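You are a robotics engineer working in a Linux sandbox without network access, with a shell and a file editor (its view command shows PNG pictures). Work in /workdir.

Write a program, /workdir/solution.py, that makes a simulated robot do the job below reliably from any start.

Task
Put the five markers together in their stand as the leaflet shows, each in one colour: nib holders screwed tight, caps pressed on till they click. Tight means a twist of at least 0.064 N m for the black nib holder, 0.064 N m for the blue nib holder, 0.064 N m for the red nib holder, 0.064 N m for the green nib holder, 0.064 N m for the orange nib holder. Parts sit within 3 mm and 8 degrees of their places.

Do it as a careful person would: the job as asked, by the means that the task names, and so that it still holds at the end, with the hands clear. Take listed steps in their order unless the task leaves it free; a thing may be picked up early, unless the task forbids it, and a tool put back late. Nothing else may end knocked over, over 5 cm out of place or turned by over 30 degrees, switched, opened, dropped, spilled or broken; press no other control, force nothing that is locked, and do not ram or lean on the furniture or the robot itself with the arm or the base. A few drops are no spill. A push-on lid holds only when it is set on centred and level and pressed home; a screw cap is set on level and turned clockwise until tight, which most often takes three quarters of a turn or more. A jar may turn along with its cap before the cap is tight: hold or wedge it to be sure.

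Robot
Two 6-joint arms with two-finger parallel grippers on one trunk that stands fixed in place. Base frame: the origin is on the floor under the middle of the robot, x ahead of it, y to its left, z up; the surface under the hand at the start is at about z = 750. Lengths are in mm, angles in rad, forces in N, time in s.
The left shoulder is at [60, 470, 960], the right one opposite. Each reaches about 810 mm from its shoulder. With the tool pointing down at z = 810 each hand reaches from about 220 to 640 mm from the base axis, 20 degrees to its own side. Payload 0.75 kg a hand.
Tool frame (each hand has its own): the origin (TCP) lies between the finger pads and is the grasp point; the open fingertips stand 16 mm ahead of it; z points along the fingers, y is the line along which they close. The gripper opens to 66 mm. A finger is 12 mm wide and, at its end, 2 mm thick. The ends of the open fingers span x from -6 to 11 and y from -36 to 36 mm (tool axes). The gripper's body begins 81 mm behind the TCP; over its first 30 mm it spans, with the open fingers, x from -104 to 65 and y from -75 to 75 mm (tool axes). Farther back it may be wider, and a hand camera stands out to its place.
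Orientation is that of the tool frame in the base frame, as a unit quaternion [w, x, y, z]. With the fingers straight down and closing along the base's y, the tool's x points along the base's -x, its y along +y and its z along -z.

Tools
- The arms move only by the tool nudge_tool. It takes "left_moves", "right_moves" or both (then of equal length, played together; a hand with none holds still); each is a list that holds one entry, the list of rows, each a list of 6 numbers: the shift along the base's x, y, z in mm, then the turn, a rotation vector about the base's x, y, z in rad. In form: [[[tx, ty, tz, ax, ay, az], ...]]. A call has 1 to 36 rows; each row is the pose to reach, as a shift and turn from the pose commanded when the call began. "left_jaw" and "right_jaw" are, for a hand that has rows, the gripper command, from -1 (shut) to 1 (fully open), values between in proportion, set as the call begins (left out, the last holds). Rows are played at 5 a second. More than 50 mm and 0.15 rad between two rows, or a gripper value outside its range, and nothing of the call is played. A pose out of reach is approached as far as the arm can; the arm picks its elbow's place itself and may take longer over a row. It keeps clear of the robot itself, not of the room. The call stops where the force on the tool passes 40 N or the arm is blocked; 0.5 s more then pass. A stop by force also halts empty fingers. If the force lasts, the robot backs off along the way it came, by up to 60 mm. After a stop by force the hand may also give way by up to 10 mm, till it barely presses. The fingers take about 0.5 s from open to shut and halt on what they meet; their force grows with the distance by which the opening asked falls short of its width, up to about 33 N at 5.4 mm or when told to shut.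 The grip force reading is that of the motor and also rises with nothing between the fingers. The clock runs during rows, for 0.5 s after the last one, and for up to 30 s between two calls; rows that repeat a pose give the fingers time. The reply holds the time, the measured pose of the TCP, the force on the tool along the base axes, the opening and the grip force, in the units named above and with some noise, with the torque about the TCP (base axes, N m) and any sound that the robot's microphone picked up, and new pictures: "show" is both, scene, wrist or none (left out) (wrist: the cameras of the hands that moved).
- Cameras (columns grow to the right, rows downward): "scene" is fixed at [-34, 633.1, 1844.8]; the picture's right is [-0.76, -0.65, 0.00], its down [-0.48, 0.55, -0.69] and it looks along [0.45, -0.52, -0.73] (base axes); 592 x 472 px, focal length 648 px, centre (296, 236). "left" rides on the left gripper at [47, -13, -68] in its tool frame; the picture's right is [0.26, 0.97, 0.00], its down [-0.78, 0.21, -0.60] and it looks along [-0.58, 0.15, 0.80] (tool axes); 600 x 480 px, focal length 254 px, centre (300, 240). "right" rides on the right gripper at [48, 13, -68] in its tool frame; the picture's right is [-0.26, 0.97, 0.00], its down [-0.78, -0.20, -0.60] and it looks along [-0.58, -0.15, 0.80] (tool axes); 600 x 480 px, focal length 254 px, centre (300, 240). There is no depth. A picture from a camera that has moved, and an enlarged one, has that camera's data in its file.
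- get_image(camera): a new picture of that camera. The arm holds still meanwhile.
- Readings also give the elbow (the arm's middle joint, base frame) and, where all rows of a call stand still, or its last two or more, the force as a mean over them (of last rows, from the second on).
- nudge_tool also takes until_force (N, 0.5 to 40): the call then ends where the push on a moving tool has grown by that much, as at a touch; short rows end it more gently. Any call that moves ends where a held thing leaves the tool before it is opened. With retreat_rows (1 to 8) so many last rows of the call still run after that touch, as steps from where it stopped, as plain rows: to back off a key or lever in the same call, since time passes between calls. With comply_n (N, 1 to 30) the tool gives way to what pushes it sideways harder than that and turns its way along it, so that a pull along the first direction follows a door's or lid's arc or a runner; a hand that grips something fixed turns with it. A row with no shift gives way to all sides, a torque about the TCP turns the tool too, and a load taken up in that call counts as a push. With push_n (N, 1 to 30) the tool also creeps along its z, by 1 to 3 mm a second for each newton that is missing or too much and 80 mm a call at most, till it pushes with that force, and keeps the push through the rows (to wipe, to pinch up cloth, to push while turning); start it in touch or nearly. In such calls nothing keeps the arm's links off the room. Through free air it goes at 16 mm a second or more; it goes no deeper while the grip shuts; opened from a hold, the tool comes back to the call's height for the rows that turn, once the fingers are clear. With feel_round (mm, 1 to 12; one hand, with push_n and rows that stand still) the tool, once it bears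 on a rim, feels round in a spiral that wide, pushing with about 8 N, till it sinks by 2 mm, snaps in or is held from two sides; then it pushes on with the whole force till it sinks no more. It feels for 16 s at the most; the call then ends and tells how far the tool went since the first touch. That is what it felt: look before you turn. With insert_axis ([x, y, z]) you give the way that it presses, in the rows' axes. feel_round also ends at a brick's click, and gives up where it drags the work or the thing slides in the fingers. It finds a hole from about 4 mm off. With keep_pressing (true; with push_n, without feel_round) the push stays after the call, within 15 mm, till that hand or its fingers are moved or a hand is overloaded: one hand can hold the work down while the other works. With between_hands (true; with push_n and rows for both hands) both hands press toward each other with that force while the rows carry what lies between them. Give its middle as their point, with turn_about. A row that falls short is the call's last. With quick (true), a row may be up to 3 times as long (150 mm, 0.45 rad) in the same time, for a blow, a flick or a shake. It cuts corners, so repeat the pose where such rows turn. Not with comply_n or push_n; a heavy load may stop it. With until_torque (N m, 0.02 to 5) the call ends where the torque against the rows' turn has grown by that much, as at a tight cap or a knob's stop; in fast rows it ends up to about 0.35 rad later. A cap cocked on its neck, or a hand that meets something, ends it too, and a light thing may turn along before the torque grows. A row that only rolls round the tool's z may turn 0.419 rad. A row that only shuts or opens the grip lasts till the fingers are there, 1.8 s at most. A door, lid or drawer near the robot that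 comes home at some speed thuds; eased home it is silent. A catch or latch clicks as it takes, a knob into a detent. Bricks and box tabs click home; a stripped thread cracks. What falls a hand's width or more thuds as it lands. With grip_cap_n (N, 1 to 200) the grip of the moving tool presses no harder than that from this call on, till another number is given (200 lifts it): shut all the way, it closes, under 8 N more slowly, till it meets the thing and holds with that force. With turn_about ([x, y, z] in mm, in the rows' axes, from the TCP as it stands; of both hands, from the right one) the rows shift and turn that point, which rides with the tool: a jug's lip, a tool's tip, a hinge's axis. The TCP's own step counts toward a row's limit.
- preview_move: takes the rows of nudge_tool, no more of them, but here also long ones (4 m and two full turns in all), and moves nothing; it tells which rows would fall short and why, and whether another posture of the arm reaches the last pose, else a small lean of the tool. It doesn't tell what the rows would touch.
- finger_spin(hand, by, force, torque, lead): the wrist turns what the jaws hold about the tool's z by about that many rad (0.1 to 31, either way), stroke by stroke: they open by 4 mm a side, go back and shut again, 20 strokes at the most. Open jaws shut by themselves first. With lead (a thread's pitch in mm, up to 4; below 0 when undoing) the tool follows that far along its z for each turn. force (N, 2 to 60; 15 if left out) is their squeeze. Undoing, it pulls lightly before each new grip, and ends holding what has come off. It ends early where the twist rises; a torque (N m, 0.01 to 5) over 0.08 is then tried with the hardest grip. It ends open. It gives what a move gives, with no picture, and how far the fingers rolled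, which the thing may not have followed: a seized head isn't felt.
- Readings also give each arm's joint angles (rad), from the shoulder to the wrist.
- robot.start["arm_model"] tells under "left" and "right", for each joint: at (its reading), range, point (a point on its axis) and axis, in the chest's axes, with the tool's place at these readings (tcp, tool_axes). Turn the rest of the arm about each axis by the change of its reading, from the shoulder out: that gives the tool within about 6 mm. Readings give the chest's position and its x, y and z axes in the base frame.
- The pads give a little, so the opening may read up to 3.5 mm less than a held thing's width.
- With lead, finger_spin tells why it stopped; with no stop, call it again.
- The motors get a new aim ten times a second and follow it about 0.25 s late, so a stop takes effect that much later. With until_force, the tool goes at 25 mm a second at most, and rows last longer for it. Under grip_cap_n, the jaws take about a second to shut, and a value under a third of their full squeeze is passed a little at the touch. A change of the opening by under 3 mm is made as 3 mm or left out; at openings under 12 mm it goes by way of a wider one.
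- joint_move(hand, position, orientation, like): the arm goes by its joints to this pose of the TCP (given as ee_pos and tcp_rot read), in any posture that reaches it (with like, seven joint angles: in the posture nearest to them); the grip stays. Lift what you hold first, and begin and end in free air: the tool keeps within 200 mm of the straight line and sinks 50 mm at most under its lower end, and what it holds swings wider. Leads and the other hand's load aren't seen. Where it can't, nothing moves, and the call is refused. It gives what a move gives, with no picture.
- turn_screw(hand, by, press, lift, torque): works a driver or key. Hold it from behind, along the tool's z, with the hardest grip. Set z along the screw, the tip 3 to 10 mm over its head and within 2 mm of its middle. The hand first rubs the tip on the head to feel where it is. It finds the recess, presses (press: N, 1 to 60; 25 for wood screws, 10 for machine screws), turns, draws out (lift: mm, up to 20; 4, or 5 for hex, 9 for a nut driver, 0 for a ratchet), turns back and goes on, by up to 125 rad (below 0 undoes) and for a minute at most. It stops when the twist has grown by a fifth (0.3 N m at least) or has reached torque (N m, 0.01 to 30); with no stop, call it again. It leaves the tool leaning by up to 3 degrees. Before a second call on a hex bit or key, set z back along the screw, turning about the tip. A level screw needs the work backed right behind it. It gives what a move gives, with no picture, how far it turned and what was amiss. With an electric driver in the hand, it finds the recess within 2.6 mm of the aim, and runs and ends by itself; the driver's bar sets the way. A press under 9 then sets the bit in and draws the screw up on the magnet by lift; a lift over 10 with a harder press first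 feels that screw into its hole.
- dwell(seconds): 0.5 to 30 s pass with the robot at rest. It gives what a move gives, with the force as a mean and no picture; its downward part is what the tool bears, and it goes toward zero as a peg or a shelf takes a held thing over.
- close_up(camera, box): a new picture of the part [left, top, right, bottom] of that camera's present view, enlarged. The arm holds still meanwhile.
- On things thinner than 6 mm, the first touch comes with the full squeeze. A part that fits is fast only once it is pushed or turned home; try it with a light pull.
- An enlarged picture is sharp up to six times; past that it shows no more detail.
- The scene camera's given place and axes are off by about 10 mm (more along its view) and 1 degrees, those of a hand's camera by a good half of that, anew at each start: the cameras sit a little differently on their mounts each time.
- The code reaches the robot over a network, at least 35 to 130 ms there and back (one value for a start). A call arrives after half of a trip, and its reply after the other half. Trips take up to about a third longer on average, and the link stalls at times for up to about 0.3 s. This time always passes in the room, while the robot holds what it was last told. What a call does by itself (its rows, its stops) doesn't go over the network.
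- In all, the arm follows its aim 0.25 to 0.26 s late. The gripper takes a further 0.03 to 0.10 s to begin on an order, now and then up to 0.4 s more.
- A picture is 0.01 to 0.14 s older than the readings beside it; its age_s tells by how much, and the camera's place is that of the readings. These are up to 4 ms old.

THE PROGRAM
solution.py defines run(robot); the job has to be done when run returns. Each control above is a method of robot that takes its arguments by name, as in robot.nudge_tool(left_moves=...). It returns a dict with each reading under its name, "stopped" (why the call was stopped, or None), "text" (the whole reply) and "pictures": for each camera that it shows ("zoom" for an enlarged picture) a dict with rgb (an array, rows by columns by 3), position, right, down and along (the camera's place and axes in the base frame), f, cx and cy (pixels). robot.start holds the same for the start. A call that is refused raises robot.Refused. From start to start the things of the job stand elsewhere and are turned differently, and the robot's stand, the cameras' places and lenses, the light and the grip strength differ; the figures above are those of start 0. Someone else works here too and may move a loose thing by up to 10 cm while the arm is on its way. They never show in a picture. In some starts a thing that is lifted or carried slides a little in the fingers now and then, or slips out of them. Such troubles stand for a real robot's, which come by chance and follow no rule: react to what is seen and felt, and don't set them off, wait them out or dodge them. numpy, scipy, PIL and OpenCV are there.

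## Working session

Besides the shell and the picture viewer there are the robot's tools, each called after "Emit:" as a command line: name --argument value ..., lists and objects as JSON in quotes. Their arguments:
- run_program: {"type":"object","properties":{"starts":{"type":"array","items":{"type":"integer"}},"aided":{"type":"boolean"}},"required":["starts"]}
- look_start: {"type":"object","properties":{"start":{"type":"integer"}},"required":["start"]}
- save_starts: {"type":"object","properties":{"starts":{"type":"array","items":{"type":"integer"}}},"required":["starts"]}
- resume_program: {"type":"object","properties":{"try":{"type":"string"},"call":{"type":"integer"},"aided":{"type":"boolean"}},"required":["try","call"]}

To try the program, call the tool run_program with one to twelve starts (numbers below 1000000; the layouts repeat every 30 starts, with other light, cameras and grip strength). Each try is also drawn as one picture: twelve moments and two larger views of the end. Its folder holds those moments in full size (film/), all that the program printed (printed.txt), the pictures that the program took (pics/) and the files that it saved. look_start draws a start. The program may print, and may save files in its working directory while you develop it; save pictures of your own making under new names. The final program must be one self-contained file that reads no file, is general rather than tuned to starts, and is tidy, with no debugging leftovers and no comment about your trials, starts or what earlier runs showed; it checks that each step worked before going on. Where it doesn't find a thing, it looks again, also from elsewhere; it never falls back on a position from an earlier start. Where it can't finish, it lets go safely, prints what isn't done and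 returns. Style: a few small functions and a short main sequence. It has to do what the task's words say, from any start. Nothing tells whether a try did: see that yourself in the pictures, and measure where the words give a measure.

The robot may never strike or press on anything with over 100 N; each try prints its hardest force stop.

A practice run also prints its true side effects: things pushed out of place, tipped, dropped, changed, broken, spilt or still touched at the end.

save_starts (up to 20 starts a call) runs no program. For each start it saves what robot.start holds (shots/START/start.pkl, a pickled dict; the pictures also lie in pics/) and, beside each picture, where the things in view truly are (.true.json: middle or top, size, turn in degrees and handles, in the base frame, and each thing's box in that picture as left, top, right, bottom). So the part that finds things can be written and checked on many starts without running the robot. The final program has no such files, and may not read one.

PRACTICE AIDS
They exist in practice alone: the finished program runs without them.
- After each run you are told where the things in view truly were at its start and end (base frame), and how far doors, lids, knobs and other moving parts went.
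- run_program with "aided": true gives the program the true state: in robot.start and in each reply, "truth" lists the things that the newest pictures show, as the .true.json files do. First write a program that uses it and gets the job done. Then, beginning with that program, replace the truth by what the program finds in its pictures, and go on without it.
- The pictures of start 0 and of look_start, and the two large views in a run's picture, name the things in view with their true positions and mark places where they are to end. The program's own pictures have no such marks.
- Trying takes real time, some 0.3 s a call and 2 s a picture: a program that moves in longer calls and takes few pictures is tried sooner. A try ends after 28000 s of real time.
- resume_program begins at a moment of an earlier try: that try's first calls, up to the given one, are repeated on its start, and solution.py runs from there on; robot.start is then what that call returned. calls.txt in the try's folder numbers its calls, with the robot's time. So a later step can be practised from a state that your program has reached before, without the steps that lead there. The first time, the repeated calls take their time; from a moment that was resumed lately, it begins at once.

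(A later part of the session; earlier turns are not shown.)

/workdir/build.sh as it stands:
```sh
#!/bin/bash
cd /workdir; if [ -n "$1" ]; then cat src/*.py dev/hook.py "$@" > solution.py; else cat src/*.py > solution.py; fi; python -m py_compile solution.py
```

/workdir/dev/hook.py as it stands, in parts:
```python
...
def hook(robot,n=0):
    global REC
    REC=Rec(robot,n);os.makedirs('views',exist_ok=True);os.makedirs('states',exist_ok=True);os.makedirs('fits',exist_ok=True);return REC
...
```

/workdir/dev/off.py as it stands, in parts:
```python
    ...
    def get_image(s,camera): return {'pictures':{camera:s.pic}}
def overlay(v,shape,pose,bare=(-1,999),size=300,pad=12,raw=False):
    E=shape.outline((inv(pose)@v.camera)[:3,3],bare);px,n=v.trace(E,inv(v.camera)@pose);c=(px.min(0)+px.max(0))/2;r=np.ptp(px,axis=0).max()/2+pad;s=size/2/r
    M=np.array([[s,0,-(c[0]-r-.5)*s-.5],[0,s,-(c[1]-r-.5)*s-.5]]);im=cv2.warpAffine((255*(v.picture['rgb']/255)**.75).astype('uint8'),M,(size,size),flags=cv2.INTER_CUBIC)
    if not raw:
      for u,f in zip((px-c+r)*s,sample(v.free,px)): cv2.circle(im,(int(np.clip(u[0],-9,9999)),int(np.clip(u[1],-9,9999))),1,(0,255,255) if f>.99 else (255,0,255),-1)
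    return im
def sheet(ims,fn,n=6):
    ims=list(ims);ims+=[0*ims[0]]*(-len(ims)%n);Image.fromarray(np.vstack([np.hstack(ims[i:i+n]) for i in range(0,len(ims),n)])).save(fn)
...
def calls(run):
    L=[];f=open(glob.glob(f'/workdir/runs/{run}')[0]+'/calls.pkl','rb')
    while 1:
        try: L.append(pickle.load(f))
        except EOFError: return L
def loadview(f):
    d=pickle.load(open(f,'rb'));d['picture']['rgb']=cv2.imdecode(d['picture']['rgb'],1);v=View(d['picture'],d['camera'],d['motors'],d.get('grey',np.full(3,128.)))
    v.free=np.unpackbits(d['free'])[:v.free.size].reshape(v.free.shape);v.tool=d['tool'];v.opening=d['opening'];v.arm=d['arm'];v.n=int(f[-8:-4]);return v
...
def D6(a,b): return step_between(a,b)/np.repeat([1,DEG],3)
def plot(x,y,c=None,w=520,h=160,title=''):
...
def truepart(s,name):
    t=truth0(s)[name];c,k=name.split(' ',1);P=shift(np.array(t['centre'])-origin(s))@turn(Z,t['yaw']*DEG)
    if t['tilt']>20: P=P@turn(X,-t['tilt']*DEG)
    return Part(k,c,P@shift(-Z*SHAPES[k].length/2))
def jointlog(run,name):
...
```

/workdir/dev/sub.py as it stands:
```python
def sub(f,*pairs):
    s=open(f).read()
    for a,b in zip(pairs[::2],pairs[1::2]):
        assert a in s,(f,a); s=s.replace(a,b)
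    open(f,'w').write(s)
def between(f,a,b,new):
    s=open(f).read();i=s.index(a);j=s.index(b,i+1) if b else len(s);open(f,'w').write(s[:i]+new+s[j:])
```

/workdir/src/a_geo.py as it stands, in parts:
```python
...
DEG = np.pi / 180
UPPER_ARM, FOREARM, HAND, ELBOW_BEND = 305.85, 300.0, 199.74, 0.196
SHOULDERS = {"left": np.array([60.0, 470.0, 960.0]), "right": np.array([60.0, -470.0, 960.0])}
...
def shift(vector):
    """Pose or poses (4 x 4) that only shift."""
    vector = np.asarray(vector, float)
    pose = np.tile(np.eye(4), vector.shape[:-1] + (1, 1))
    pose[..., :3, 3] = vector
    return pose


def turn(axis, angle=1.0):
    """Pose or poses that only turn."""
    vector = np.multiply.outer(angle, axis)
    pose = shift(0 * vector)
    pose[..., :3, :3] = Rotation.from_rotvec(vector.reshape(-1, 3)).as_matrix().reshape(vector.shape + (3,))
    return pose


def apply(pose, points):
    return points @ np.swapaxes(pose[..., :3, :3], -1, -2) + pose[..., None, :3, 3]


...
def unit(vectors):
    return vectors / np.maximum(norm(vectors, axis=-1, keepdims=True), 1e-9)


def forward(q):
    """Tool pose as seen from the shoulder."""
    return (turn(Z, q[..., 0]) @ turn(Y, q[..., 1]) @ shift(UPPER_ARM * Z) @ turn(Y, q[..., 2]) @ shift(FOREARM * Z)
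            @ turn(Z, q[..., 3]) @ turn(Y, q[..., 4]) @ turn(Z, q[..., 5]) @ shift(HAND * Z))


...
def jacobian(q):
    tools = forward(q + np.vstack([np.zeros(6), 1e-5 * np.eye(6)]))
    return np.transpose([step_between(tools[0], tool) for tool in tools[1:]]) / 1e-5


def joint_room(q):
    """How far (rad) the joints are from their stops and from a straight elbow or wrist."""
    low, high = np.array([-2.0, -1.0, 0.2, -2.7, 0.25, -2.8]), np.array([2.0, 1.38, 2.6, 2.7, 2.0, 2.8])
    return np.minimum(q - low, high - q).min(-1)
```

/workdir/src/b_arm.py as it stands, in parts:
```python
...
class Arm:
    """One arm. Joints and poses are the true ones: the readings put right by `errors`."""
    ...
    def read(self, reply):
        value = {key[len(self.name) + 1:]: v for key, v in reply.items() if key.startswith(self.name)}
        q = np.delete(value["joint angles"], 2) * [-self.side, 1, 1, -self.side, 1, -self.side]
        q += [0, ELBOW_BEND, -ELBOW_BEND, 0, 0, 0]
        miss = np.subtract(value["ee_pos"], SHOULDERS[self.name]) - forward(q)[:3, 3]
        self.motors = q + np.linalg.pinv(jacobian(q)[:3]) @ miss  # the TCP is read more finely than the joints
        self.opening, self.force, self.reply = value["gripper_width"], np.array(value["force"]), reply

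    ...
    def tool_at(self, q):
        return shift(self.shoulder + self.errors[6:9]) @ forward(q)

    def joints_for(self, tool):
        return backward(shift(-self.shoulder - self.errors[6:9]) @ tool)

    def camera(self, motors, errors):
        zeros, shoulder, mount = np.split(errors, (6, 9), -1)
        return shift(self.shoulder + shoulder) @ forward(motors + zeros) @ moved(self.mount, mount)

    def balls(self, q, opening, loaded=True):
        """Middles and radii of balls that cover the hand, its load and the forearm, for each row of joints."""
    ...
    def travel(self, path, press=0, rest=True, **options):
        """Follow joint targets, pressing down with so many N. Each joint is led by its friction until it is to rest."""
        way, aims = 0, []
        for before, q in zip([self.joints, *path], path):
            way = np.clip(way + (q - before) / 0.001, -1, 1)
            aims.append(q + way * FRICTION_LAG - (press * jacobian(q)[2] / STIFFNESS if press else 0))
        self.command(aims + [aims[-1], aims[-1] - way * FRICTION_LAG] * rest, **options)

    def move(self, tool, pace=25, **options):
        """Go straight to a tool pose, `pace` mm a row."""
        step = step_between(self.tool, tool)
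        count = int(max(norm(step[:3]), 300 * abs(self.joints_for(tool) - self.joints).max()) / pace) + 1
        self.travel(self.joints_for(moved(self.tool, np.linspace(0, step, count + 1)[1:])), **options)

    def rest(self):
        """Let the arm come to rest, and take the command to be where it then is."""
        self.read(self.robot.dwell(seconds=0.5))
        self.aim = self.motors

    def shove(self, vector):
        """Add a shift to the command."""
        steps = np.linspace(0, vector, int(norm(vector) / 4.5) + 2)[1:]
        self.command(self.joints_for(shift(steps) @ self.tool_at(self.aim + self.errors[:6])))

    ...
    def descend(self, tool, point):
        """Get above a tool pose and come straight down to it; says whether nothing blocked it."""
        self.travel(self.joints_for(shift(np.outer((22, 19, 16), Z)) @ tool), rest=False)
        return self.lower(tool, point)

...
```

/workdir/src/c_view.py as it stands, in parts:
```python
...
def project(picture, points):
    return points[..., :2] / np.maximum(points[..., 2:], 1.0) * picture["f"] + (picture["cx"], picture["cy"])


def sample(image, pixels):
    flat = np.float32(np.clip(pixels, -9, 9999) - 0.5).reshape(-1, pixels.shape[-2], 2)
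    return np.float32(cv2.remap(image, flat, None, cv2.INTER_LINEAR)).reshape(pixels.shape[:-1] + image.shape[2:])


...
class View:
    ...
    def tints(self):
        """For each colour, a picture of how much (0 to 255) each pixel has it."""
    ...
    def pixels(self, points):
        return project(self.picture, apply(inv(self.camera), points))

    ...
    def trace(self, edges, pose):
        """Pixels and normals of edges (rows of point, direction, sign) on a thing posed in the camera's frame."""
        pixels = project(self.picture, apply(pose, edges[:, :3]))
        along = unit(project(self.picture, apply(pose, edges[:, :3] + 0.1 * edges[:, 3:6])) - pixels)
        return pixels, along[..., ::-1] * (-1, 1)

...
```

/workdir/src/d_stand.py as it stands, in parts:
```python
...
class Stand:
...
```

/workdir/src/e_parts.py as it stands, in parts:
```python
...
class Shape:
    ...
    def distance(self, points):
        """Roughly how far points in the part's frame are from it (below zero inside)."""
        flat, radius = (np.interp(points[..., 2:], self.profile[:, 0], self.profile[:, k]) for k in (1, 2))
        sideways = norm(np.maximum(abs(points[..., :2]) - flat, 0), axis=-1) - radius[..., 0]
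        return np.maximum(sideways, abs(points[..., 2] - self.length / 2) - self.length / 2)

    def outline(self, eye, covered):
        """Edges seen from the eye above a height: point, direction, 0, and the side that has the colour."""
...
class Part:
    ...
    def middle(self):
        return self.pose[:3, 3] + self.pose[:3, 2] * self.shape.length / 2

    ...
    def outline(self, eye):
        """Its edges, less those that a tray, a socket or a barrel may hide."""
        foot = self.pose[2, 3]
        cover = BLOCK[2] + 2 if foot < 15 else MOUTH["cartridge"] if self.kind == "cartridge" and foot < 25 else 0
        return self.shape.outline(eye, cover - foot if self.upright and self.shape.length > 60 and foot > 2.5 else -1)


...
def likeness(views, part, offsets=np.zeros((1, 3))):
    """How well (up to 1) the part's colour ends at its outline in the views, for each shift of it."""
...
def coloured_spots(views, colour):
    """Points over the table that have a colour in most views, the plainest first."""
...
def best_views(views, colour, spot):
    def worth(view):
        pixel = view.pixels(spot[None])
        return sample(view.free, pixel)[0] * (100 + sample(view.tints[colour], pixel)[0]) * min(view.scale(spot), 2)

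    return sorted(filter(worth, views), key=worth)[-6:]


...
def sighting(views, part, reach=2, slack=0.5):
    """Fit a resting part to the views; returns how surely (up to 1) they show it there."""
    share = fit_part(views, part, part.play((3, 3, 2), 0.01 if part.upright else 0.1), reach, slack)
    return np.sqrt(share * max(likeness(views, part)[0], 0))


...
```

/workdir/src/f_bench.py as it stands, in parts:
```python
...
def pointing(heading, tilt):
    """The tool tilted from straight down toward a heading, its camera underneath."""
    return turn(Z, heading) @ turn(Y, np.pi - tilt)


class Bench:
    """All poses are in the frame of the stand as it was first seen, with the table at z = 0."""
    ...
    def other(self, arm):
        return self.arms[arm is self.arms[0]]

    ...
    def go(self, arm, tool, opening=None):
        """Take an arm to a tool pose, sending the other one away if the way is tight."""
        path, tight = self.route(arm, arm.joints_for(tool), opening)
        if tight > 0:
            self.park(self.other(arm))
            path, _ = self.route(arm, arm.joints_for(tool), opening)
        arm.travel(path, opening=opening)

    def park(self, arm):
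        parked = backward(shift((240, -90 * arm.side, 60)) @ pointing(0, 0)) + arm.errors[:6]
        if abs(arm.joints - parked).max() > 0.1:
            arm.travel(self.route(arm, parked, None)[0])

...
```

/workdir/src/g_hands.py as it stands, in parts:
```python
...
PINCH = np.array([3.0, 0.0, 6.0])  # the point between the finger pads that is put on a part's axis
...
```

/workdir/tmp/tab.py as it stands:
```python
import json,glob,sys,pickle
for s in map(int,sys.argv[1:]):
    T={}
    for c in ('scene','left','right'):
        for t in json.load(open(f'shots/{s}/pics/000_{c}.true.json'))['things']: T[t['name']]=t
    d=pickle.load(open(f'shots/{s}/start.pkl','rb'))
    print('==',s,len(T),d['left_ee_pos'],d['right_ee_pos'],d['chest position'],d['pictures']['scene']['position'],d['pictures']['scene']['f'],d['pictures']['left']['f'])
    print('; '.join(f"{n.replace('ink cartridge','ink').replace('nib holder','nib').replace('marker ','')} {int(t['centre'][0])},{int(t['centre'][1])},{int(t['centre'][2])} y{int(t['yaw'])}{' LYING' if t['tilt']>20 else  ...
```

View /workdir/tmp/m.png

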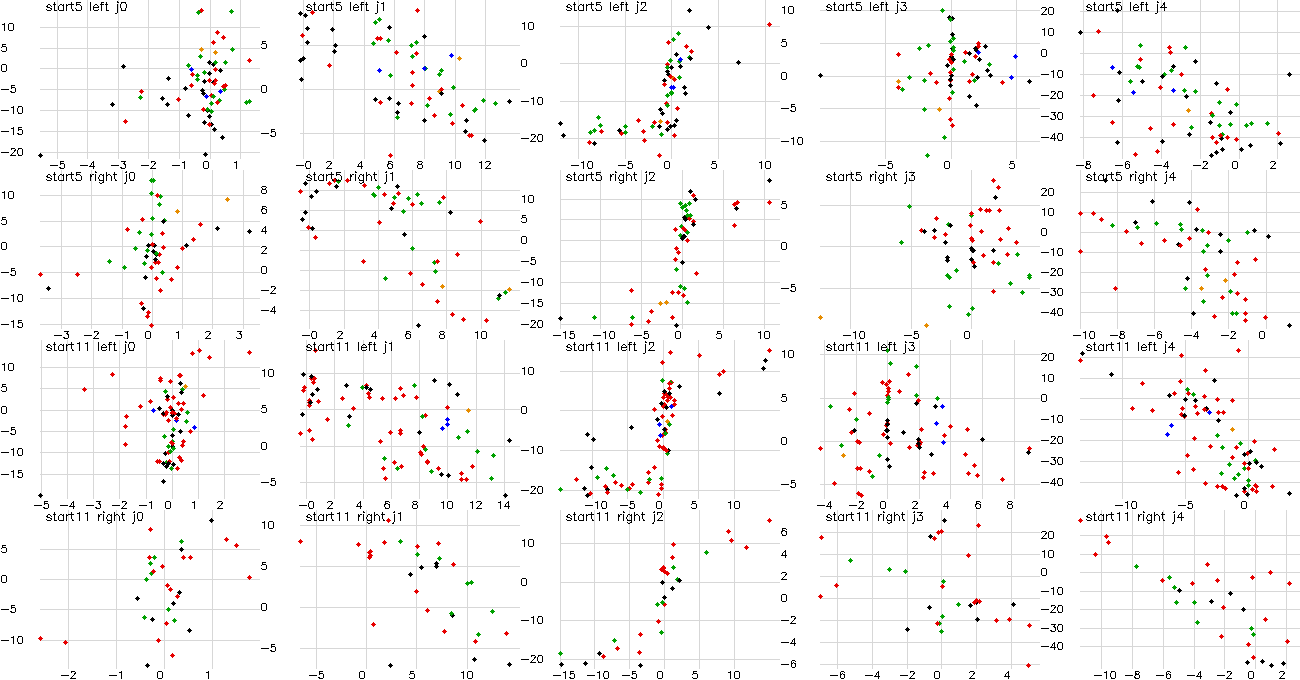

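```bash
cd /workdir && cat > dev/e20.py <<'E'
def wrist_slopes(q):
    J=jacobian(q);return (J[:3]+np.cross(J[3:],-HAND*forward(q)[:3,2],axis=0))[:,:3]
def descend2(a,tool,point,off=(3,4),gain=.6,top=22,step=3,one=True):
    S=wrist_slopes(a.joints_for(tool));natural=np.linalg.solve(S,-Z);way=np.array([1,1,np.sign(natural[2])])
    along=unit(S[:,0]);inward=np.cross(Z,along);side=off[0]*along*-way[0]+off[1]*inward*-way[2]
    a.travel(a.joints_for(shift([side*2.2+(top+6)*Z,side*1.6+(top+3)*Z,side+top*Z])@tool),rest=False)
    H=[]
    for _ in range(20):
        miss=(apply(tool,point)-apply(a.tool,point))[0];H.append([-miss@along,miss@inward*way[2],-miss[2]])
        if miss[2]>-1: break
        S=wrist_slopes(a.joints);t=gain*np.linalg.solve(S,miss)
        if one: t[2]*=t[2]*way[2]>0
        t[1]=(-np.clip(-miss[2],2,step)-S[2,2]*t[2])/S[2,1]
        a.shove(S@t)
    return H,way[2]
def run(robot):
    robot=hook(robot);b=Bench(robot);rng=np.random.default_rng(int(abs(robot.start['left_ee_pos'][0]*10)));out=[]
    V=[None,dict(),dict(off=(2,3),gain=.45),dict(off=(3,5),gain=.8,top=18)]
    for a in b.arms:
        b.park(b.other(a))
        for k in range(28):
            while 1:
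                y=rng.choice([116,58,0])*a.side;z=rng.uniform(85,170);x=-5
                if k//4%3==2: x,y,z=-200,20,rng.uniform(50,80)
                tool=shift((x,y,z))@pointing(-a.side*.7+rng.uniform(-1,1),rng.uniform(25,50)*DEG);q=a.joints_for(tool)
                if joint_room(q)>.1 and a.joints_for(shift(40*Z)@tool)[2]>.7: break
            point=apply(inv(tool),tool[:3,3]-rng.choice([20,64])*Z)[0]
            b.go(a,shift(90*Z)@tool);a.move(shift(30*Z)@tool@turn(rng.normal(0,.01,3)));a.rest();n=REC.n
            if V[k%4] is None:
                a.descend(tool,point);S=wrist_slopes(q);along=unit(S[:,0]);m=(apply(tool,point)-apply(a.tool,point))[0];H,w=[[-m@along,m@np.cross(Z,along),-m[2]]],0
            else: H,w=descend2(a,tool,point,**V[k%4])
            out.append((k%4,a.name,w,q,H,D6(tool,a.tool)[3:],REC.n-n));pickle.dump(out,open('out.pkl','wb'))
E
./build.sh dev/e20.py; cat > tmp/d3.py <<'E'
exec(open('/workdir/dev/off.py').read())
O=[o for f in glob.glob(f'/workdir/runs/{sys.argv[1]}*/out.pkl') for o in pickle.load(open(f,'rb'))];ims=[]
for v in sorted({o[0] for o in O}):
    W=[o for o in O if o[0]==v];E=np.array([o[4][-1] for o in W]);F=np.array([o[4][0] for o in W])
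    print(v,len(W),'first',F.mean(0),F.std(0),'last',E.mean(0),E.std(0),'max',abs(E).max(0),'rot',np.sqrt(np.mean([o[5]**2 for o in W],0)),'calls',np.mean([o[6] for o in W]).round(1))
    H=np.vstack([o[4] for o in W]);c=np.concatenate([[1+(o[2]>0)]*len(o[4]) for o in W])
    ims+=[plot(H[:,2],H[:,k],c,title=f'{v} {"tan rad".split()[k]}') for k in (0,1)]
sheet(ims,'/workdir/tmp/m.png',2)
E
```

```text
(no output)
```

Emit:
run_program --starts '[5,35]'

```text
start 5: the program ran to its end; ended at 874 s after 813 calls; force stops 0; side effects: none; picture: runs/021_start5/film.png
truly, at the start (base frame, mm): black barrel middle [537.0, 406.0, 794.0], turned 40.0 degrees; black ink cartridge middle [562.0, 260.0, 800.0], turned -90.0 degrees; blue barrel middle [614.0, 340.0, 799.0], turned -90.0 degrees; blue ink cartridge middle [406.0, 260.0, 800.0], turned -90.0 degrees; red barrel middle [406.0, 340.0, 799.0], turned -90.0 degrees; red ink cartridge middle [614.0, 260.0, 800.0], turned -90.0 degrees; green barrel middle [458.0, 340.0, 799.0], turned -90.0 degrees; green ink cartridge middle [510.0, 260.0, 800.0], turned -90.0 degrees; orange barrel middle [682.0, 361.0, 794.0], turned 91.0 degrees; orange ink cartridge middle [458.0, 260.0, 800.0], turned -90.0 degrees; black nib holder middle [714.0, -380.0, 777.0], turned 180.0 degrees; black marker cap middle [614.0, -340.0, 777.0], turned -90.0 degrees; blue nib holder middle [630.0, -254.0, 785.0], turned -134.0 degrees; blue marker cap middle [403.0, -227.0, 777.0], turned -8.0 degrees; red nib holder middle [387.0, -155.0, 777.0], turned 36.0 degrees; red marker cap middle [525.0, -416.0, 769.0], turned -126.0 degrees
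truly, at the end (base frame, mm): black barrel middle [537.0, 406.0, 794.0], turned 40.0 degrees; black ink cartridge middle [562.0, 260.0, 800.0], turned -90.0 degrees; blue barrel middle [614.0, 340.0, 799.0], turned -90.0 degrees; blue ink cartridge middle [406.0, 260.0, 800.0], turned -90.0 degrees; red barrel middle [406.0, 340.0, 799.0], turned -90.0 degrees; red ink cartridge middle [614.0, 260.0, 800.0], turned -90.0 degrees; green barrel middle [458.0, 340.0, 799.0], turned -90.0 degrees; green ink cartridge middle [510.0, 260.0, 800.0], turned -90.0 degrees; orange barrel middle [682.0, 361.0, 794.0], turned 91.0 degrees; orange ink cartridge middle [458.0, 260.0, 800.0], turned -90.0 degrees; black nib holder middle [714.0, -380.0, 777.0], turned 180.0 degrees; black marker cap middle [614.0, -340.0, 777.0], turned -90.0 degrees; blue nib holder middle [630.0, -254.0, 785.0], turned -134.0 degrees; red nib holder middle [387.0, -155.0, 777.0], turned 36.0 degrees; red marker cap middle [525.0, -416.0, 769.0], turned -126.0 degrees; green nib holder middle [553.0, -188.0, 777.0], turned -140.0 degrees

start 35: the program ran to its end; ended at 914 s after 794 calls; force stops 0; side effects: none; picture: runs/021_start35/film.png
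truly, at the start (base frame, mm): black barrel middle [537.0, 406.0, 794.0], turned 40.0 degrees; black ink cartridge middle [562.0, 260.0, 800.0], turned -90.0 degrees; blue barrel middle [614.0, 340.0, 799.0], turned -90.0 degrees; blue ink cartridge middle [406.0, 260.0, 800.0], turned -90.0 degrees; red barrel middle [406.0, 340.0, 799.0], turned -90.0 degrees; red ink cartridge middle [614.0, 260.0, 800.0], turned -90.0 degrees; green barrel middle [458.0, 340.0, 799.0], turned -90.0 degrees; green ink cartridge middle [510.0, 260.0, 800.0], turned -90.0 degrees; orange barrel middle [682.0, 361.0, 794.0], turned 91.0 degrees; orange ink cartridge middle [458.0, 260.0, 800.0], turned -90.0 degrees; black nib holder middle [714.0, -380.0, 777.0], turned 180.0 degrees; black marker cap middle [614.0, -340.0, 777.0], turned -90.0 degrees; blue nib holder middle [630.0, -254.0, 785.0], turned -134.0 degrees; blue marker cap middle [403.0, -227.0, 777.0], turned -8.0 degrees; red nib holder middle [387.0, -155.0, 777.0], turned 36.0 degrees; red marker cap middle [525.0, -416.0, 769.0], turned -126.0 degrees
truly, at the end (base frame, mm): black barrel middle [537.0, 406.0, 794.0], turned 40.0 degrees; black ink cartridge middle [562.0, 260.0, 800.0], turned -90.0 degrees; blue barrel middle [614.0, 340.0, 799.0], turned -90.0 degrees; blue ink cartridge middle [406.0, 260.0, 800.0], turned -90.0 degrees; red barrel middle [406.0, 340.0, 799.0], turned -90.0 degrees; red ink cartridge middle [614.0, 260.0, 800.0], turned -90.0 degrees; green barrel middle [458.0, 340.0, 799.0], turned -90.0 degrees; green ink cartridge middle [510.0, 260.0, 800.0], turned -90.0 degrees; orange barrel middle [682.0, 361.0, 794.0], turned 91.0 degrees; orange ink cartridge middle [458.0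, 260.0, 800.0], turned -90.0 degrees; black nib holder middle [714.0, -380.0, 777.0], turned 180.0 degrees; black marker cap middle [614.0, -340.0, 777.0], turned -90.0 degrees; blue nib holder middle [630.0, -254.0, 785.0], turned -134.0 degrees; blue marker cap middle [403.0, -227.0, 777.0], turned -8.0 degrees; red nib holder middle [387.0, -155.0, 777.0], turned 36.0 degrees; red marker cap middle [525.0, -416.0, 769.0], turned -126.0 degrees
```

```bash
cd /workdir && python tmp/d3.py 021
```

```text
0 28 first [-0.07 -0.63 -0.41] [0.58 1.29 0.76] last [-0.07 -0.63 -0.41] [0.58 1.29 0.76] max [1.21 4.1  2.68] rot [0.57 0.39 0.25] calls 5.6
1 28 first [-3.41  4.88 24.44] [1.17 1.13 2.7 ] last [ 0.28 -0.57 -0.37] [0.61 0.62 0.73] max [1.72 1.72 2.02] rot [1.18 1.17 0.34] calls 14.4
2 28 first [-2.43  3.42 24.45] [0.92 0.94 2.35] last [ 0.57 -0.46 -0.14] [0.39 0.59 0.76] max [1.42 1.59 2.63] rot [0.95 1.03 0.23] calls 12.7
3 28 first [-3.    5.77 20.28] [1.07 1.   2.37] last [-0.03 -0.68 -0.36] [0.48 0.56 0.94] max [1.46 2.12 2.48] rot [1.11 1.09 0.37] calls 12.6
```

View /workdir/tmp/m.png

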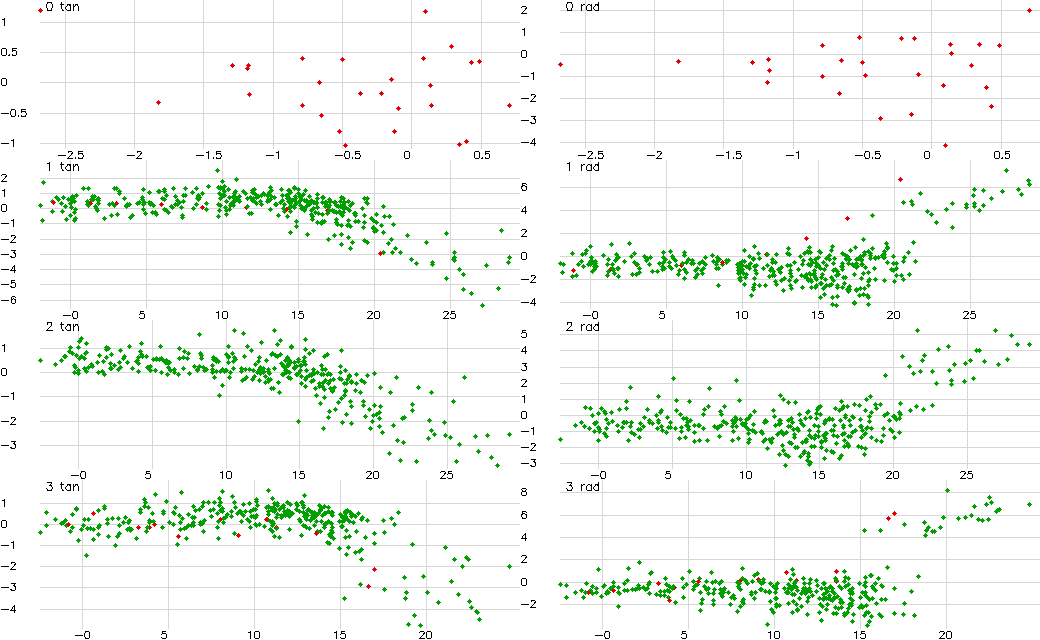

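```bash
cd /workdir && cat > tmp/k2.py <<'E'
exec(open('/workdir/dev/off.py').read())
for r in sys.argv[1:]:
  r=os.path.basename(r);C=calls(r);last=None
  for c in C:
    for l in c['text'].split('\n'):
      if "robot's body" in l:
        a=Arm.__new__(Arm);a.name=l.split()[0];a.side=1 if a.name=='left' else -1;a.read(c);a.errors=np.zeros(15);a.shoulder=SHOULDERS[a.name];a.load=None
        n=len(c['call'][1][a.name+'_moves'][0])
        if last is not None and abs(last-a.motors).max()<.03: continue
        last=a.motors
        m,rad=a.balls(a.motors,a.opening);i=np.argmin(m[:,0]-rad+m[:,2]-rad);j=np.argmin(m[:,2]-rad)
        print(r[4:],c['n'],a.name[0],n,l.split('can: ')[1][:16],np.int32(m[i]),int(rad[i]),'low',np.int32(m[j]),int(rad[j]))
ims=[]
for s in (5,11):
    p=pickle.load(open(f'/workdir/shots/{s}/start.pkl','rb'))['pictures']['scene'];cam=shift(p['position']);cam[:3,:3]=np.transpose([p[k] for k in('right','down','along')]);im=(255*(p['rgb']/255)**.55).astype('uint8')
    for x,z,col in ((250,750,(255,0,0)),(200,830,(0,255,0)),(150,830,(0,0,255))):
        for u in project(p,apply(inv(cam),np.array([(x,y,z) for y in range(-600,601,50)],float))): cv2.circle(im,tuple(np.int32(u)),1,col,-1)
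    ims.append(im)
sheet(ims,'/workdir/tmp/m.png',2)
E
python tmp/k2.py 020_start11 020_start5; ./sv 020_start5 4 300 502-504 230-232; mv tmp/m.png tmp/m2.png; python tmp/k2.py
```

```text
start11 147 l 26 row 26 (row 26:  [127 229 940] 45 low [184 163 840] 20
start11 750 r 22 row 18 (row 18:  [ 129 -265  864] 0 low [ 182 -239  827] 0
start11 751 r 21 row 14 (row 14:  [ 68 -40 914] 34 low [200 -52 824] 0
start11 1416 l 21 row 16 (row 16:  [ 70 179 862] 19 low [184 195 830] 0
start11 1554 l 14 row 8 (row 8: th [102 680 867] 20 low [163 761 839] 34
start11 1868 l 33 row 3 (row 3: th [ 61 -13 858] 20 low [171  -1 836] 0
start11 1927 r 20 row 18 (row 18:  [ 182 -383  831] 0 low [ 242 -353  816] 0
start11 1982 r 19 row 15 (row 15:  [ 183 -367  831] 0 low [ 227 -323  802] 0
start11 2057 r 19 row 19 (row 19:  [ 162 -367  837] 0 low [ 227 -351  820] 0
start11 2357 l 27 row 25 (row 25:  [-77  62 960] 45 low [  3  58 854] 20
start11 2402 l 24 row 19 (row 19:  [155  36 870] 20 low [237  46 800] 0
start5 499 r 23 row 17 (row 17:  [ 128 -262  855] 0 low [ 183 -241  819] 0
start5 500 r 23 row 19 (row 19:  [ 77 -25 916] 34 low [210  -2 830] 0
start5 1168 l 27 row 25 (row 25:  [-52 -60 963] 45 low [ 25 -49 855] 20
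start5 1181 l 20 row 4 (row 4: th [-22 -62 966] 45 low [ 46 -57 852] 20
```

View /workdir/tmp/m.png

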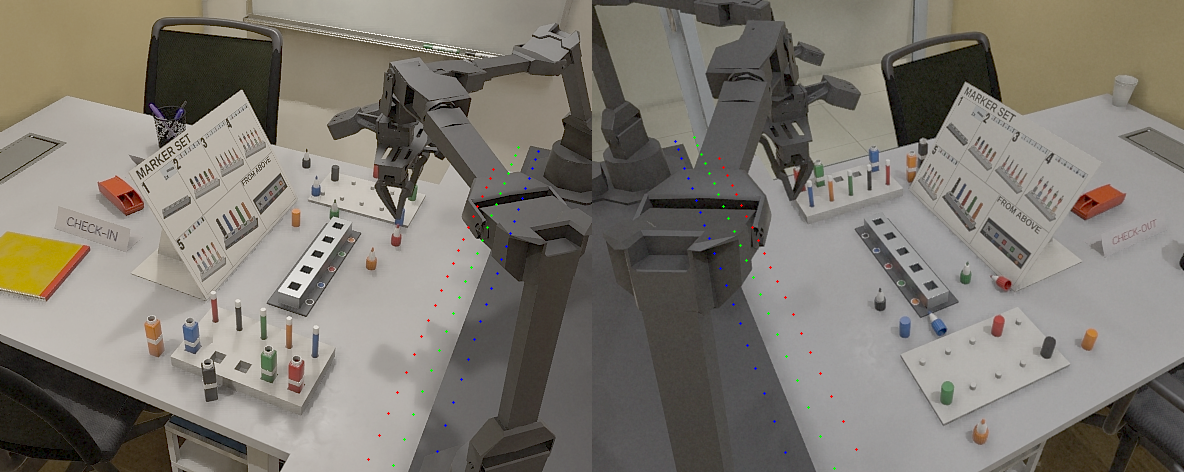

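View /workdir/tmp/m2.png

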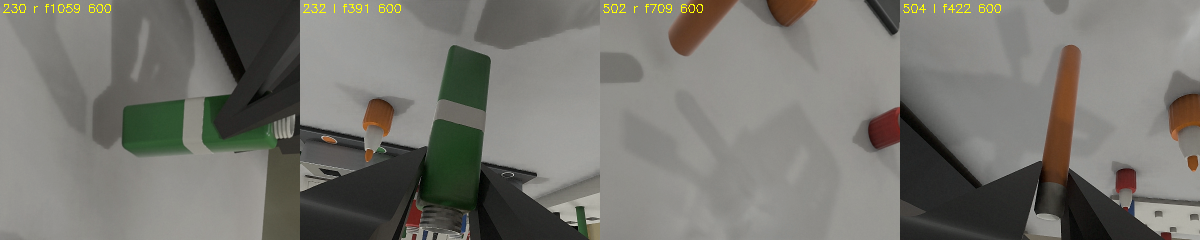

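```bash
cd /workdir && python - <<'E'
exec(open('dev/sub.py').read())
between('dev/off.py','def overlay','def sheet','''def overlay(v,part,size=200,pad=12,raw=False,img=None):
    pose=part.pose;E=part.outline((inv(pose)@v.camera)[:3,3]);px,n=v.trace(E,inv(v.camera)@pose);w=np.clip(px,0,v.rgb.shape[1::-1]);c=(w.min(0)+w.max(0))/2;r=np.ptp(w,axis=0).max()/2+pad;s=size/2/r
    M=np.array([[s,0,-(c[0]-r-.5)*s-.5],[0,s,-(c[1]-r-.5)*s-.5]]);im=cv2.warpAffine((255*(v.picture['rgb']/255)**.7).astype('uint8') if img is None else np.dstack([img]*3),M,(size,size),flags=cv2.INTER_CUBIC)
    if not raw:
      for u,f in zip((px-c+r)*s,sample(v.free,px)): cv2.circle(im,(int(np.clip(u[0],-9,9999)),int(np.clip(u[1],-9,9999))),0 if size<260 else 1,(0,255,255) if f>.99 else (255,0,255),-1)
    cv2.putText(im,str(getattr(v,'n','')),(2,12),0,.4,(255,255,0));return im
''')
open('dev/off.py','a').write('''
def rundir(p): return sorted(glob.glob(f'/workdir/runs/{p}'))[-1]
def state(run,n=None):
    N=sorted(int(os.path.basename(f)[:-4]) for f in glob.glob(rundir(run)+'/states/*'));n=max([m for m in N if m<=(n or 0)] or N[:1])
    d=pickle.load(open(rundir(run)+f'/states/{n}.pkl','rb'));b=Bench.__new__(Bench);b.__dict__.update(d['extra']);b.parts=[];b.all=[];b.arms=[]
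    for p in d['parts']:
        q=Part(p['kind'],p['colour'],p['pose']);q.__dict__.update(p);b.all.append(q)
        if p['known']: b.parts.append(q)
    for s in d['arms']:
        a=Arm.__new__(Arm);a.__dict__.update(s);a.load=None if s['load'] is None else b.all[s['load']];b.arms.append(a)
    return b
def benchviews(run,lo,hi):
    b=state(run,hi);V=[loadview(f) for f in sorted(glob.glob(rundir(run)+'/views/*.pkl')) if lo<=int(f[-8:-4])<=hi]
    for v in V: a=b.arms[v.arm=='right'];v.camera=a.camera(v.motors,a.errors);v.grey=a.grey
    return b,V
''')
E
cat > sf <<'E'
#!/usr/bin/env python
exec(open('/workdir/dev/off.py').read())
d=rundir(sys.argv[1]);ims=[]
for k in sys.argv[4:]:
    f=pickle.load(open(f'{d}/fits/{int(k):04d}.pkl','rb'))
    for n,c,fr in zip(f['n'],f['after'],f['free']):
        v=loadview(f'{d}/views/{n:04d}.pkl');v.camera=c;v.free=cv2.imdecode(fr,0);v.n=f"#{k} {n} {f['r']:.2f}"
        ims.append(overlay(v,Part(f['kind'],f['colour'],f['p1']) if f['kind'] else Stand(f['p1']),int(sys.argv[3]),40))
sheet(ims,'/workdir/tmp/m.png',int(sys.argv[2]))
E
chmod +x sf; python - <<'E'
exec(open('/workdir/dev/off.py').read())
b,V=benchviews('020_start11',0,101);p=truepart(11,'black barrel');print(p.pose[:3,3])
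S=np.array(coloured_spots(tuple(V),'black'));d=norm(S[:,:2]-p.middle[:2],axis=1);print(len(S),[(i,S[i]) for i in np.argsort(d)[:3]])
W=best_views(V,'black',p.middle);print(likeness(W,p),sighting(W,p),p.pose[:3,3])
U=[v for v in V if sample(v.free,v.pixels(p.middle[None]))[0]>0];print(len(U))
sheet([overlay(v,p,160,25) for v in W]+[overlay(v,p,160,25,img=v.tints['black']) for v in W],'tmp/m.png',len(W))
E
python tmp/tab.py $(seq 0 19) | cut -c1-250 | head -30
```

```text
[238. 319.   0.]
100 [(np.int64(94), array([220, 444,  16])), (np.int64(84), array([228, 456,   6])), (np.int64(40), array([ 48, 264,  44]))]
[0.24] 0.328156061725812 [237.01 319.48  -0.66]
7
== 0 16 [321.4, 146.3, 1028.2] [332.8, -115.8, 1038.9] [-0.1, 0.1, 960.0] [ -34.   633.1 1844.8] 648.4 254.3
black barrel 690,160,794 y-145; blue barrel 614,240,799 y-90; green barrel 458,240,799 y-90; orange barrel 557,328,794 y-123; red barrel 406,240,799 y-90; black ink 562,160,800 y-90; blue ink 406,160,800 y-90; green ink 510,160,800 y-90; orange ink 4
== 1 16 [332.8, 117.6, 1027.3] [322.5, -143.4, 1039.8] [-0.0, -0.1, 960.0] [  96.4  693.8 1871.6] 648.4 254.3
black barrel 689,261,794 y74; blue barrel 612,251,799 y-88; green barrel 456,245,799 y-88; orange barrel 394,31,794 y-179; red barrel 404,243,799 y-88; black ink 563,169,800 y-88; blue ink 407,163,800 y-88; green ink 511,167,800 y-88; orange ink 459,
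== 2 16 [369.7, 192.8, 1010.5] [274.5, -87.5, 969.7] [0.2, -0.1, 959.9] [  44.  -740.  1933.2] 601.4 254.3
black barrel 440,210,794 y-162; blue barrel 614,340,799 y-90; green barrel 458,340,799 y-90; orange barrel 695,331,794 y-27; red barrel 406,340,799 y-90; black ink 562,260,800 y-90; blue ink 406,260,800 y-90; green ink 510,260,800 y-90; orange ink 45
== 3 16 [331.2, 121.5, 990.2] [373.1, -186.8, 1012.4] [-0.1, -0.1, 960.0] [ 218.1  597.  1665.1] 485.5 254.3
black barrel 434,167,794 y-113; blue barrel 664,340,799 y-90; green barrel 508,340,799 y-90; orange barrel 527,417,794 y-19; red barrel 456,340,799 y-90; black ink 612,260,800 y-90; blue ink 456,260,800 y-90; green ink 560,260,800 y-90; orange ink 50
== 4 16 [343.2, 238.9, 1080.1] [337.3, -98.8, 1010.6] [-0.1, 0.1, 960.0] [ -310.8 -1184.3  2000.9] 648.4 254.3
black barrel 411,381,794 y-113; blue barrel 614,290,799 y-90; green barrel 458,290,799 y-90; orange barrel 717,213,794 y106; red barrel 406,290,799 y-90; black ink 562,210,800 y-90; blue ink 406,210,800 y-90; green ink 510,210,800 y-90; orange ink 45
== 5 16 [305.5, 178.0, 1095.3] [349.3, -44.8, 999.4] [0.0, -0.1, 960.1] [  92.5 1013.3 1645.4] 648.4 254.3
black barrel 537,406,794 y40; blue barrel 614,340,799 y-90; green barrel 458,340,799 y-90; orange barrel 682,361,794 y91; red barrel 406,340,799 y-90; black ink 562,260,800 y-90; blue ink 406,260,800 y-90; green ink 510,260,800 y-90; orange ink 458,2
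== 6 16 [337.8, 100.2, 1011.3] [273.6, -92.8, 1085.3] [-0.1, -0.3, 960.0] [ 217.3 -855.1 1493. ] 546.3 254.3
black barrel 394,-18,794 y-105; blue barrel 614,240,799 y-90; green barrel 458,240,799 y-90; orange barrel 477,309,794 y115; red barrel 406,240,799 y-90; black ink 562,160,800 y-90; blue ink 406,160,800 y-90; green ink 510,160,800 y-90; orange ink 45
== 7 16 [355.9, 218.4, 1020.5] [347.8, -53.7, 968.8] [-0.0, 0.1, 960.0] [  65.2  708.9 1969.9] 648.4 254.3
black barrel 556,469,794 y40; blue barrel 614,390,799 y-90; green barrel 458,390,799 y-90; orange barrel 708,305,794 y165; red barrel 406,390,799 y-90; black ink 562,310,800 y-90; blue ink 406,310,800 y-90; green ink 510,310,800 y-90; orange ink 458,
== 8 16 [383.7, 162.7, 969.3] [340.7, -88.0, 1014.0] [-0.0, 0.0, 959.9] [-144.6 -835.3 2284.1] 648.4 254.3
black barrel 387,25,794 y164; blue barrel 614,340,799 y-90; green barrel 458,340,799 y-90; orange barrel 640,428,794 y52; red barrel 406,340,799 y-90; black ink 562,260,800 y-90; blue ink 406,260,800 y-90; green ink 510,260,800 y-90; orange ink 458,2
== 9 16 [315.9, 158.7, 1046.7] [328.9, -127.5, 1012.7] [0.0, -0.0, 959.9] [ 301.6  719.9 1434.4] 519.1 254.3
black barrel 612,116,794 y165; blue barrel 614,340,799 y-90; green barrel 458,340,799 y-90; orange barrel 438,193,794 y-41; red barrel 406,340,799 y-90; black ink 562,260,800 y-90; blue ink 406,260,800 y-90; green ink 510,260,800 y-90; orange ink 458
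== 10 16 [277.5, 79.2, 1072.0] [320.1, -149.7, 1047.3] [0.1, -0.1, 960.1] [ 259.1  460.7 1671.8] 460.6 254.3
black barrel 386,130,794 y40; blue barrel 614,290,799 y-90; green barrel 458,290,799 y-90; orange barrel 640,101,794 y-127; red barrel 406,290,799 y-90; black ink 562,210,800 y-90; blue ink 406,210,800 y-90; green ink 510,210,800 y-90; orange ink 458
== 11 16 [341.9, 239.8, 1031.4] [274.2, -89.6, 1089.2] [0.1, 0.0, 960.0] [ 125.7 -702.  1479.8] 495.2 254.3
black barrel 753,319,794 y-2; blue barrel 614,340,799 y-90; green barrel 458,340,799 y-90; orange barrel 693,278,794 y-99; red barrel 406,340,799 y-90; black ink 562,260,800 y-90; blue ink 406,260,800 y-90; green ink 510,260,800 y-90; orange ink 458,
== 12 16 [340.9, 241.2, 1078.3] [349.6, -40.2, 968.6] [0.1, -0.2, 960.1] [-342.4 1247.5 1769.7] 648.4 254.3
black barrel 506,468,794 y-4; blue barrel 614,390,799 y-90; green barrel 458,390,799 y-90; orange barrel 728,314,794 y50; red barrel 406,390,799 y-90; black ink 562,310,800 y-90; blue ink 406,310,800 y-90; green ink 510,310,800 y-90; orange ink 458,3
== 13 16 [373.1, 187.1, 1019.7] [331.5, -120.3, 999.9] [-0.0, -0.2, 960.0] [-155.3 -652.  1885.7] 648.4 254.3
black barrel 736,320,794 y-82; blue barrel 614,340,799 y-90; green barrel 458,340,799 y-90; orange barrel 609,161,794 y-99; red barrel 406,340,799 y-90; black ink 562,260,800 y-90; blue ink 406,260,800 y-90; green ink 510,260,800 y-90; orange ink 458
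== 14 16 [439.1, 321.4, 1011.7] [385.8, -625.0, 957.2] [-0.1, 0.1, 960.0] [-396.1 1004.5 2142.6] 648.4 254.3
black barrel 689,492,794 y140; blue barrel 614,440,799 y-90; green barrel 458,440,799 y-90; orange barrel 578,517,794 y101; red barrel 406,440,799 y-90; black ink 562,360,800 y-90; blue ink 406,360,800 y-90; green ink 510,360,800 y-90; orange ink 458
```

View /workdir/tmp/m.png

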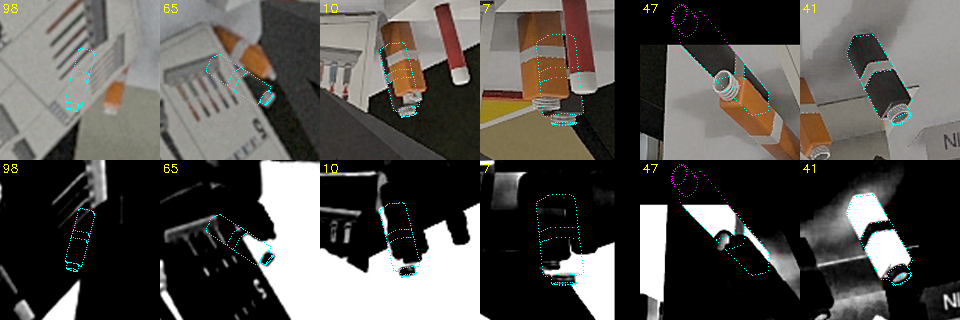

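```bash
cd /workdir && python - <<'E'
exec(open('/workdir/dev/off.py').read())
np.set_printoptions(precision=1)
b=state('020_start11',1000);a=b.arms[0];L={e['n']:e for e in jointlog('020_start11','left')};nib=b.all[11];print(nib,nib.pose[:3,3],a.errors[:6]/DEG)
for n in range(967,994):
    e=L[n];q=e['q']+a.errors[:6];op=e['c']['left_gripper_width'];m,r=a.balls(q,op);T=a.tool_at(q)
    G=sorted([(round(float((p.shape.distance(apply(inv(p.pose),m))-r).min()),1),str(p),int((p.shape.distance(apply(inv(p.pose),m))-r).argmin())) for p in b.parts])[:3]
    print(n,apply(T,PINCH)[0],round(np.arccos(-T[2,2])/DEG,1),op,G)
E
ls runs/020_start11/film
```

```text
blue nib holder [-0.1 59.  95.6] [ 0.3 -0.   0.3 -0.3 -0.1  0.6]
967 [  0.1  59.  113.3] 25.0 37.0 [(6.8, 'blue nib holder', 52), (11.9, 'blue cartridge', 4), (17.7, 'black nib holder', 79)]
968 [  0.8  59.4 114.1] 25.0 22.0 [(-0.6, 'blue nib holder', 4), (4.2, 'blue cartridge', 4), (10.0, 'blue barrel', 4)]
969 [  1.2  61.1 111.4] 24.9 21.8 [(-1.1, 'blue nib holder', 2), (4.8, 'blue cartridge', 2), (9.5, 'black nib holder', 110)]
970 [  2.   61.2 120.4] 25.5 36.8 [(5.9, 'blue nib holder', 2), (13.4, 'blue cartridge', 52), (17.5, 'blue barrel', 2)]
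971 [  1.7  60.  115.6] 25.2 36.8 [(6.6, 'blue nib holder', 4), (11.5, 'blue cartridge', 4), (16.4, 'black nib holder', 79)]
972 [  1.8  59.9 115.7] 25.2 21.6 [(-0.8, 'blue nib holder', 4), (4.1, 'blue cartridge', 4), (9.9, 'blue barrel', 4)]
973 [  0.5  56.5 114.2] 25.4 20.8 [(-1.3, 'blue nib holder', 4), (4.5, 'blue cartridge', 4), (10.3, 'blue barrel', 4)]
974 [ -1.4  55.5 117.1] 25.6 36.8 [(5.1, 'blue nib holder', 52), (10.6, 'blue cartridge', 52), (12.6, 'black nib holder', 111)]
975 [  0.5  58.7 111.3] 24.9 36.8 [(6.3, 'blue nib holder', 52), (12.2, 'blue cartridge', 4), (17.9, 'black nib holder', 79)]
976 [  0.7  58.5 111.6] 25.0 22.4 [(-1.2, 'blue nib holder', 52), (5.3, 'blue cartridge', 4), (11.1, 'blue barrel', 4)]
977 [  0.6  58.4 110. ] 25.4 22.4 [(-0.7, 'blue nib holder', 4), (5.3, 'blue cartridge', 4), (7.0, 'black nib holder', 110)]
978 [ -1.   57.4 111.1] 25.7 37.4 [(5.4, 'blue nib holder', 52), (8.5, 'black nib holder', 110), (11.0, 'blue cartridge', 52)]
979 [ 25.4  86.  112.6] 26.3 37.6 [(-0.7, 'black nib holder', 65), (2.2, 'blue nib holder', 28), (9.7, 'black cartridge', 59)]
980 [ 24.3  82.2 114.5] 26.3 0.6 [(-0.0, 'blue nib holder', 29), (13.5, 'blue cartridge', 23), (18.2, 'black nib holder', 81)]
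981 [-21.6  31.7 111.6] 24.6 0.0 [(-2.3, 'blue nib holder', 77), (8.9, 'black nib holder', 111), (11.9, 'blue cartridge', 71)]
982 [-50.5   5.  110.1] 23.8 37.0 [(12.3, 'blue nib holder', 111), (18.6, 'red cartridge', 69), (22.2, 'black nib holder', 111)]
983 [ -4.9  48.4 112.4] 25.1 36.8 [(-1.9, 'blue nib holder', 48), (4.8, 'blue cartridge', 48), (10.6, 'blue barrel', 48)]
984 [  0.7  55.8 112.1] 25.1 0.0 [(-9.6, 'blue nib holder', 57), (-4.9, 'blue cartridge', 53), (2.9, 'blue barrel', 53)]
985 [-32.9  34.1  99.1] 23.8 0.0 [(-2.6, 'black nib holder', 111), (0.5, 'blue nib holder', 83), (12.5, 'blue cartridge', 77)]
986 [-38.1  28.3 101.4] 23.1 36.8 [(-1.7, 'blue nib holder', 77), (0.5, 'black nib holder', 111), (8.8, 'blue cartridge', 77)]
987 [-3.9 64.3 98.4] 24.2 37.8 [(-0.3, 'blue barrel', 2), (1.9, 'blue nib holder', 8), (5.8, 'blue cartridge', 4)]
988 [-1.9 70.4 97. ] 24.2 23.2 [(-6.9, 'blue nib holder', 20), (-4.7, 'blue barrel', 10), (-4.3, 'blue cartridge', 14)]
989 [-0.  71.6 98.6] 22.2 21.6 [(-8.8, 'blue nib holder', 14), (-4.0, 'blue cartridge', 8), (-3.0, 'blue barrel', 4)]
990 [-0.1 71.6 98.5] 22.3 37.6 [(-3.0, 'blue barrel', 4), (-2.9, 'blue nib holder', 14), (-0.2, 'blue cartridge', 2)]
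991 [  5.6  64.9 104.8] 25.5 37.8 [(4.3, 'blue nib holder', 10), (7.4, 'blue barrel', 4), (9.2, 'blue cartridge', 10)]
992 [ 13.6  74.7 104.2] 25.8 14.0 [(-11.2, 'blue nib holder', 22), (1.6, 'blue cartridge', 16), (7.4, 'blue barrel', 16)]
993 [-13.2  45.9 105.8] 25.2 0.0 [(-7.5, 'blue nib holder', 71), (-1.8, 'blue cartridge', 65), (1.9, 'black nib holder', 111)]
00_0s.png
01_101s.png
02_184s.png
03_400s.png
04_771s.png
05_1177s.png
06_1453s.png
07_2000s.png
08_2734s.png
09_3545s.png
10_3932s.png
11_4584s.png
```

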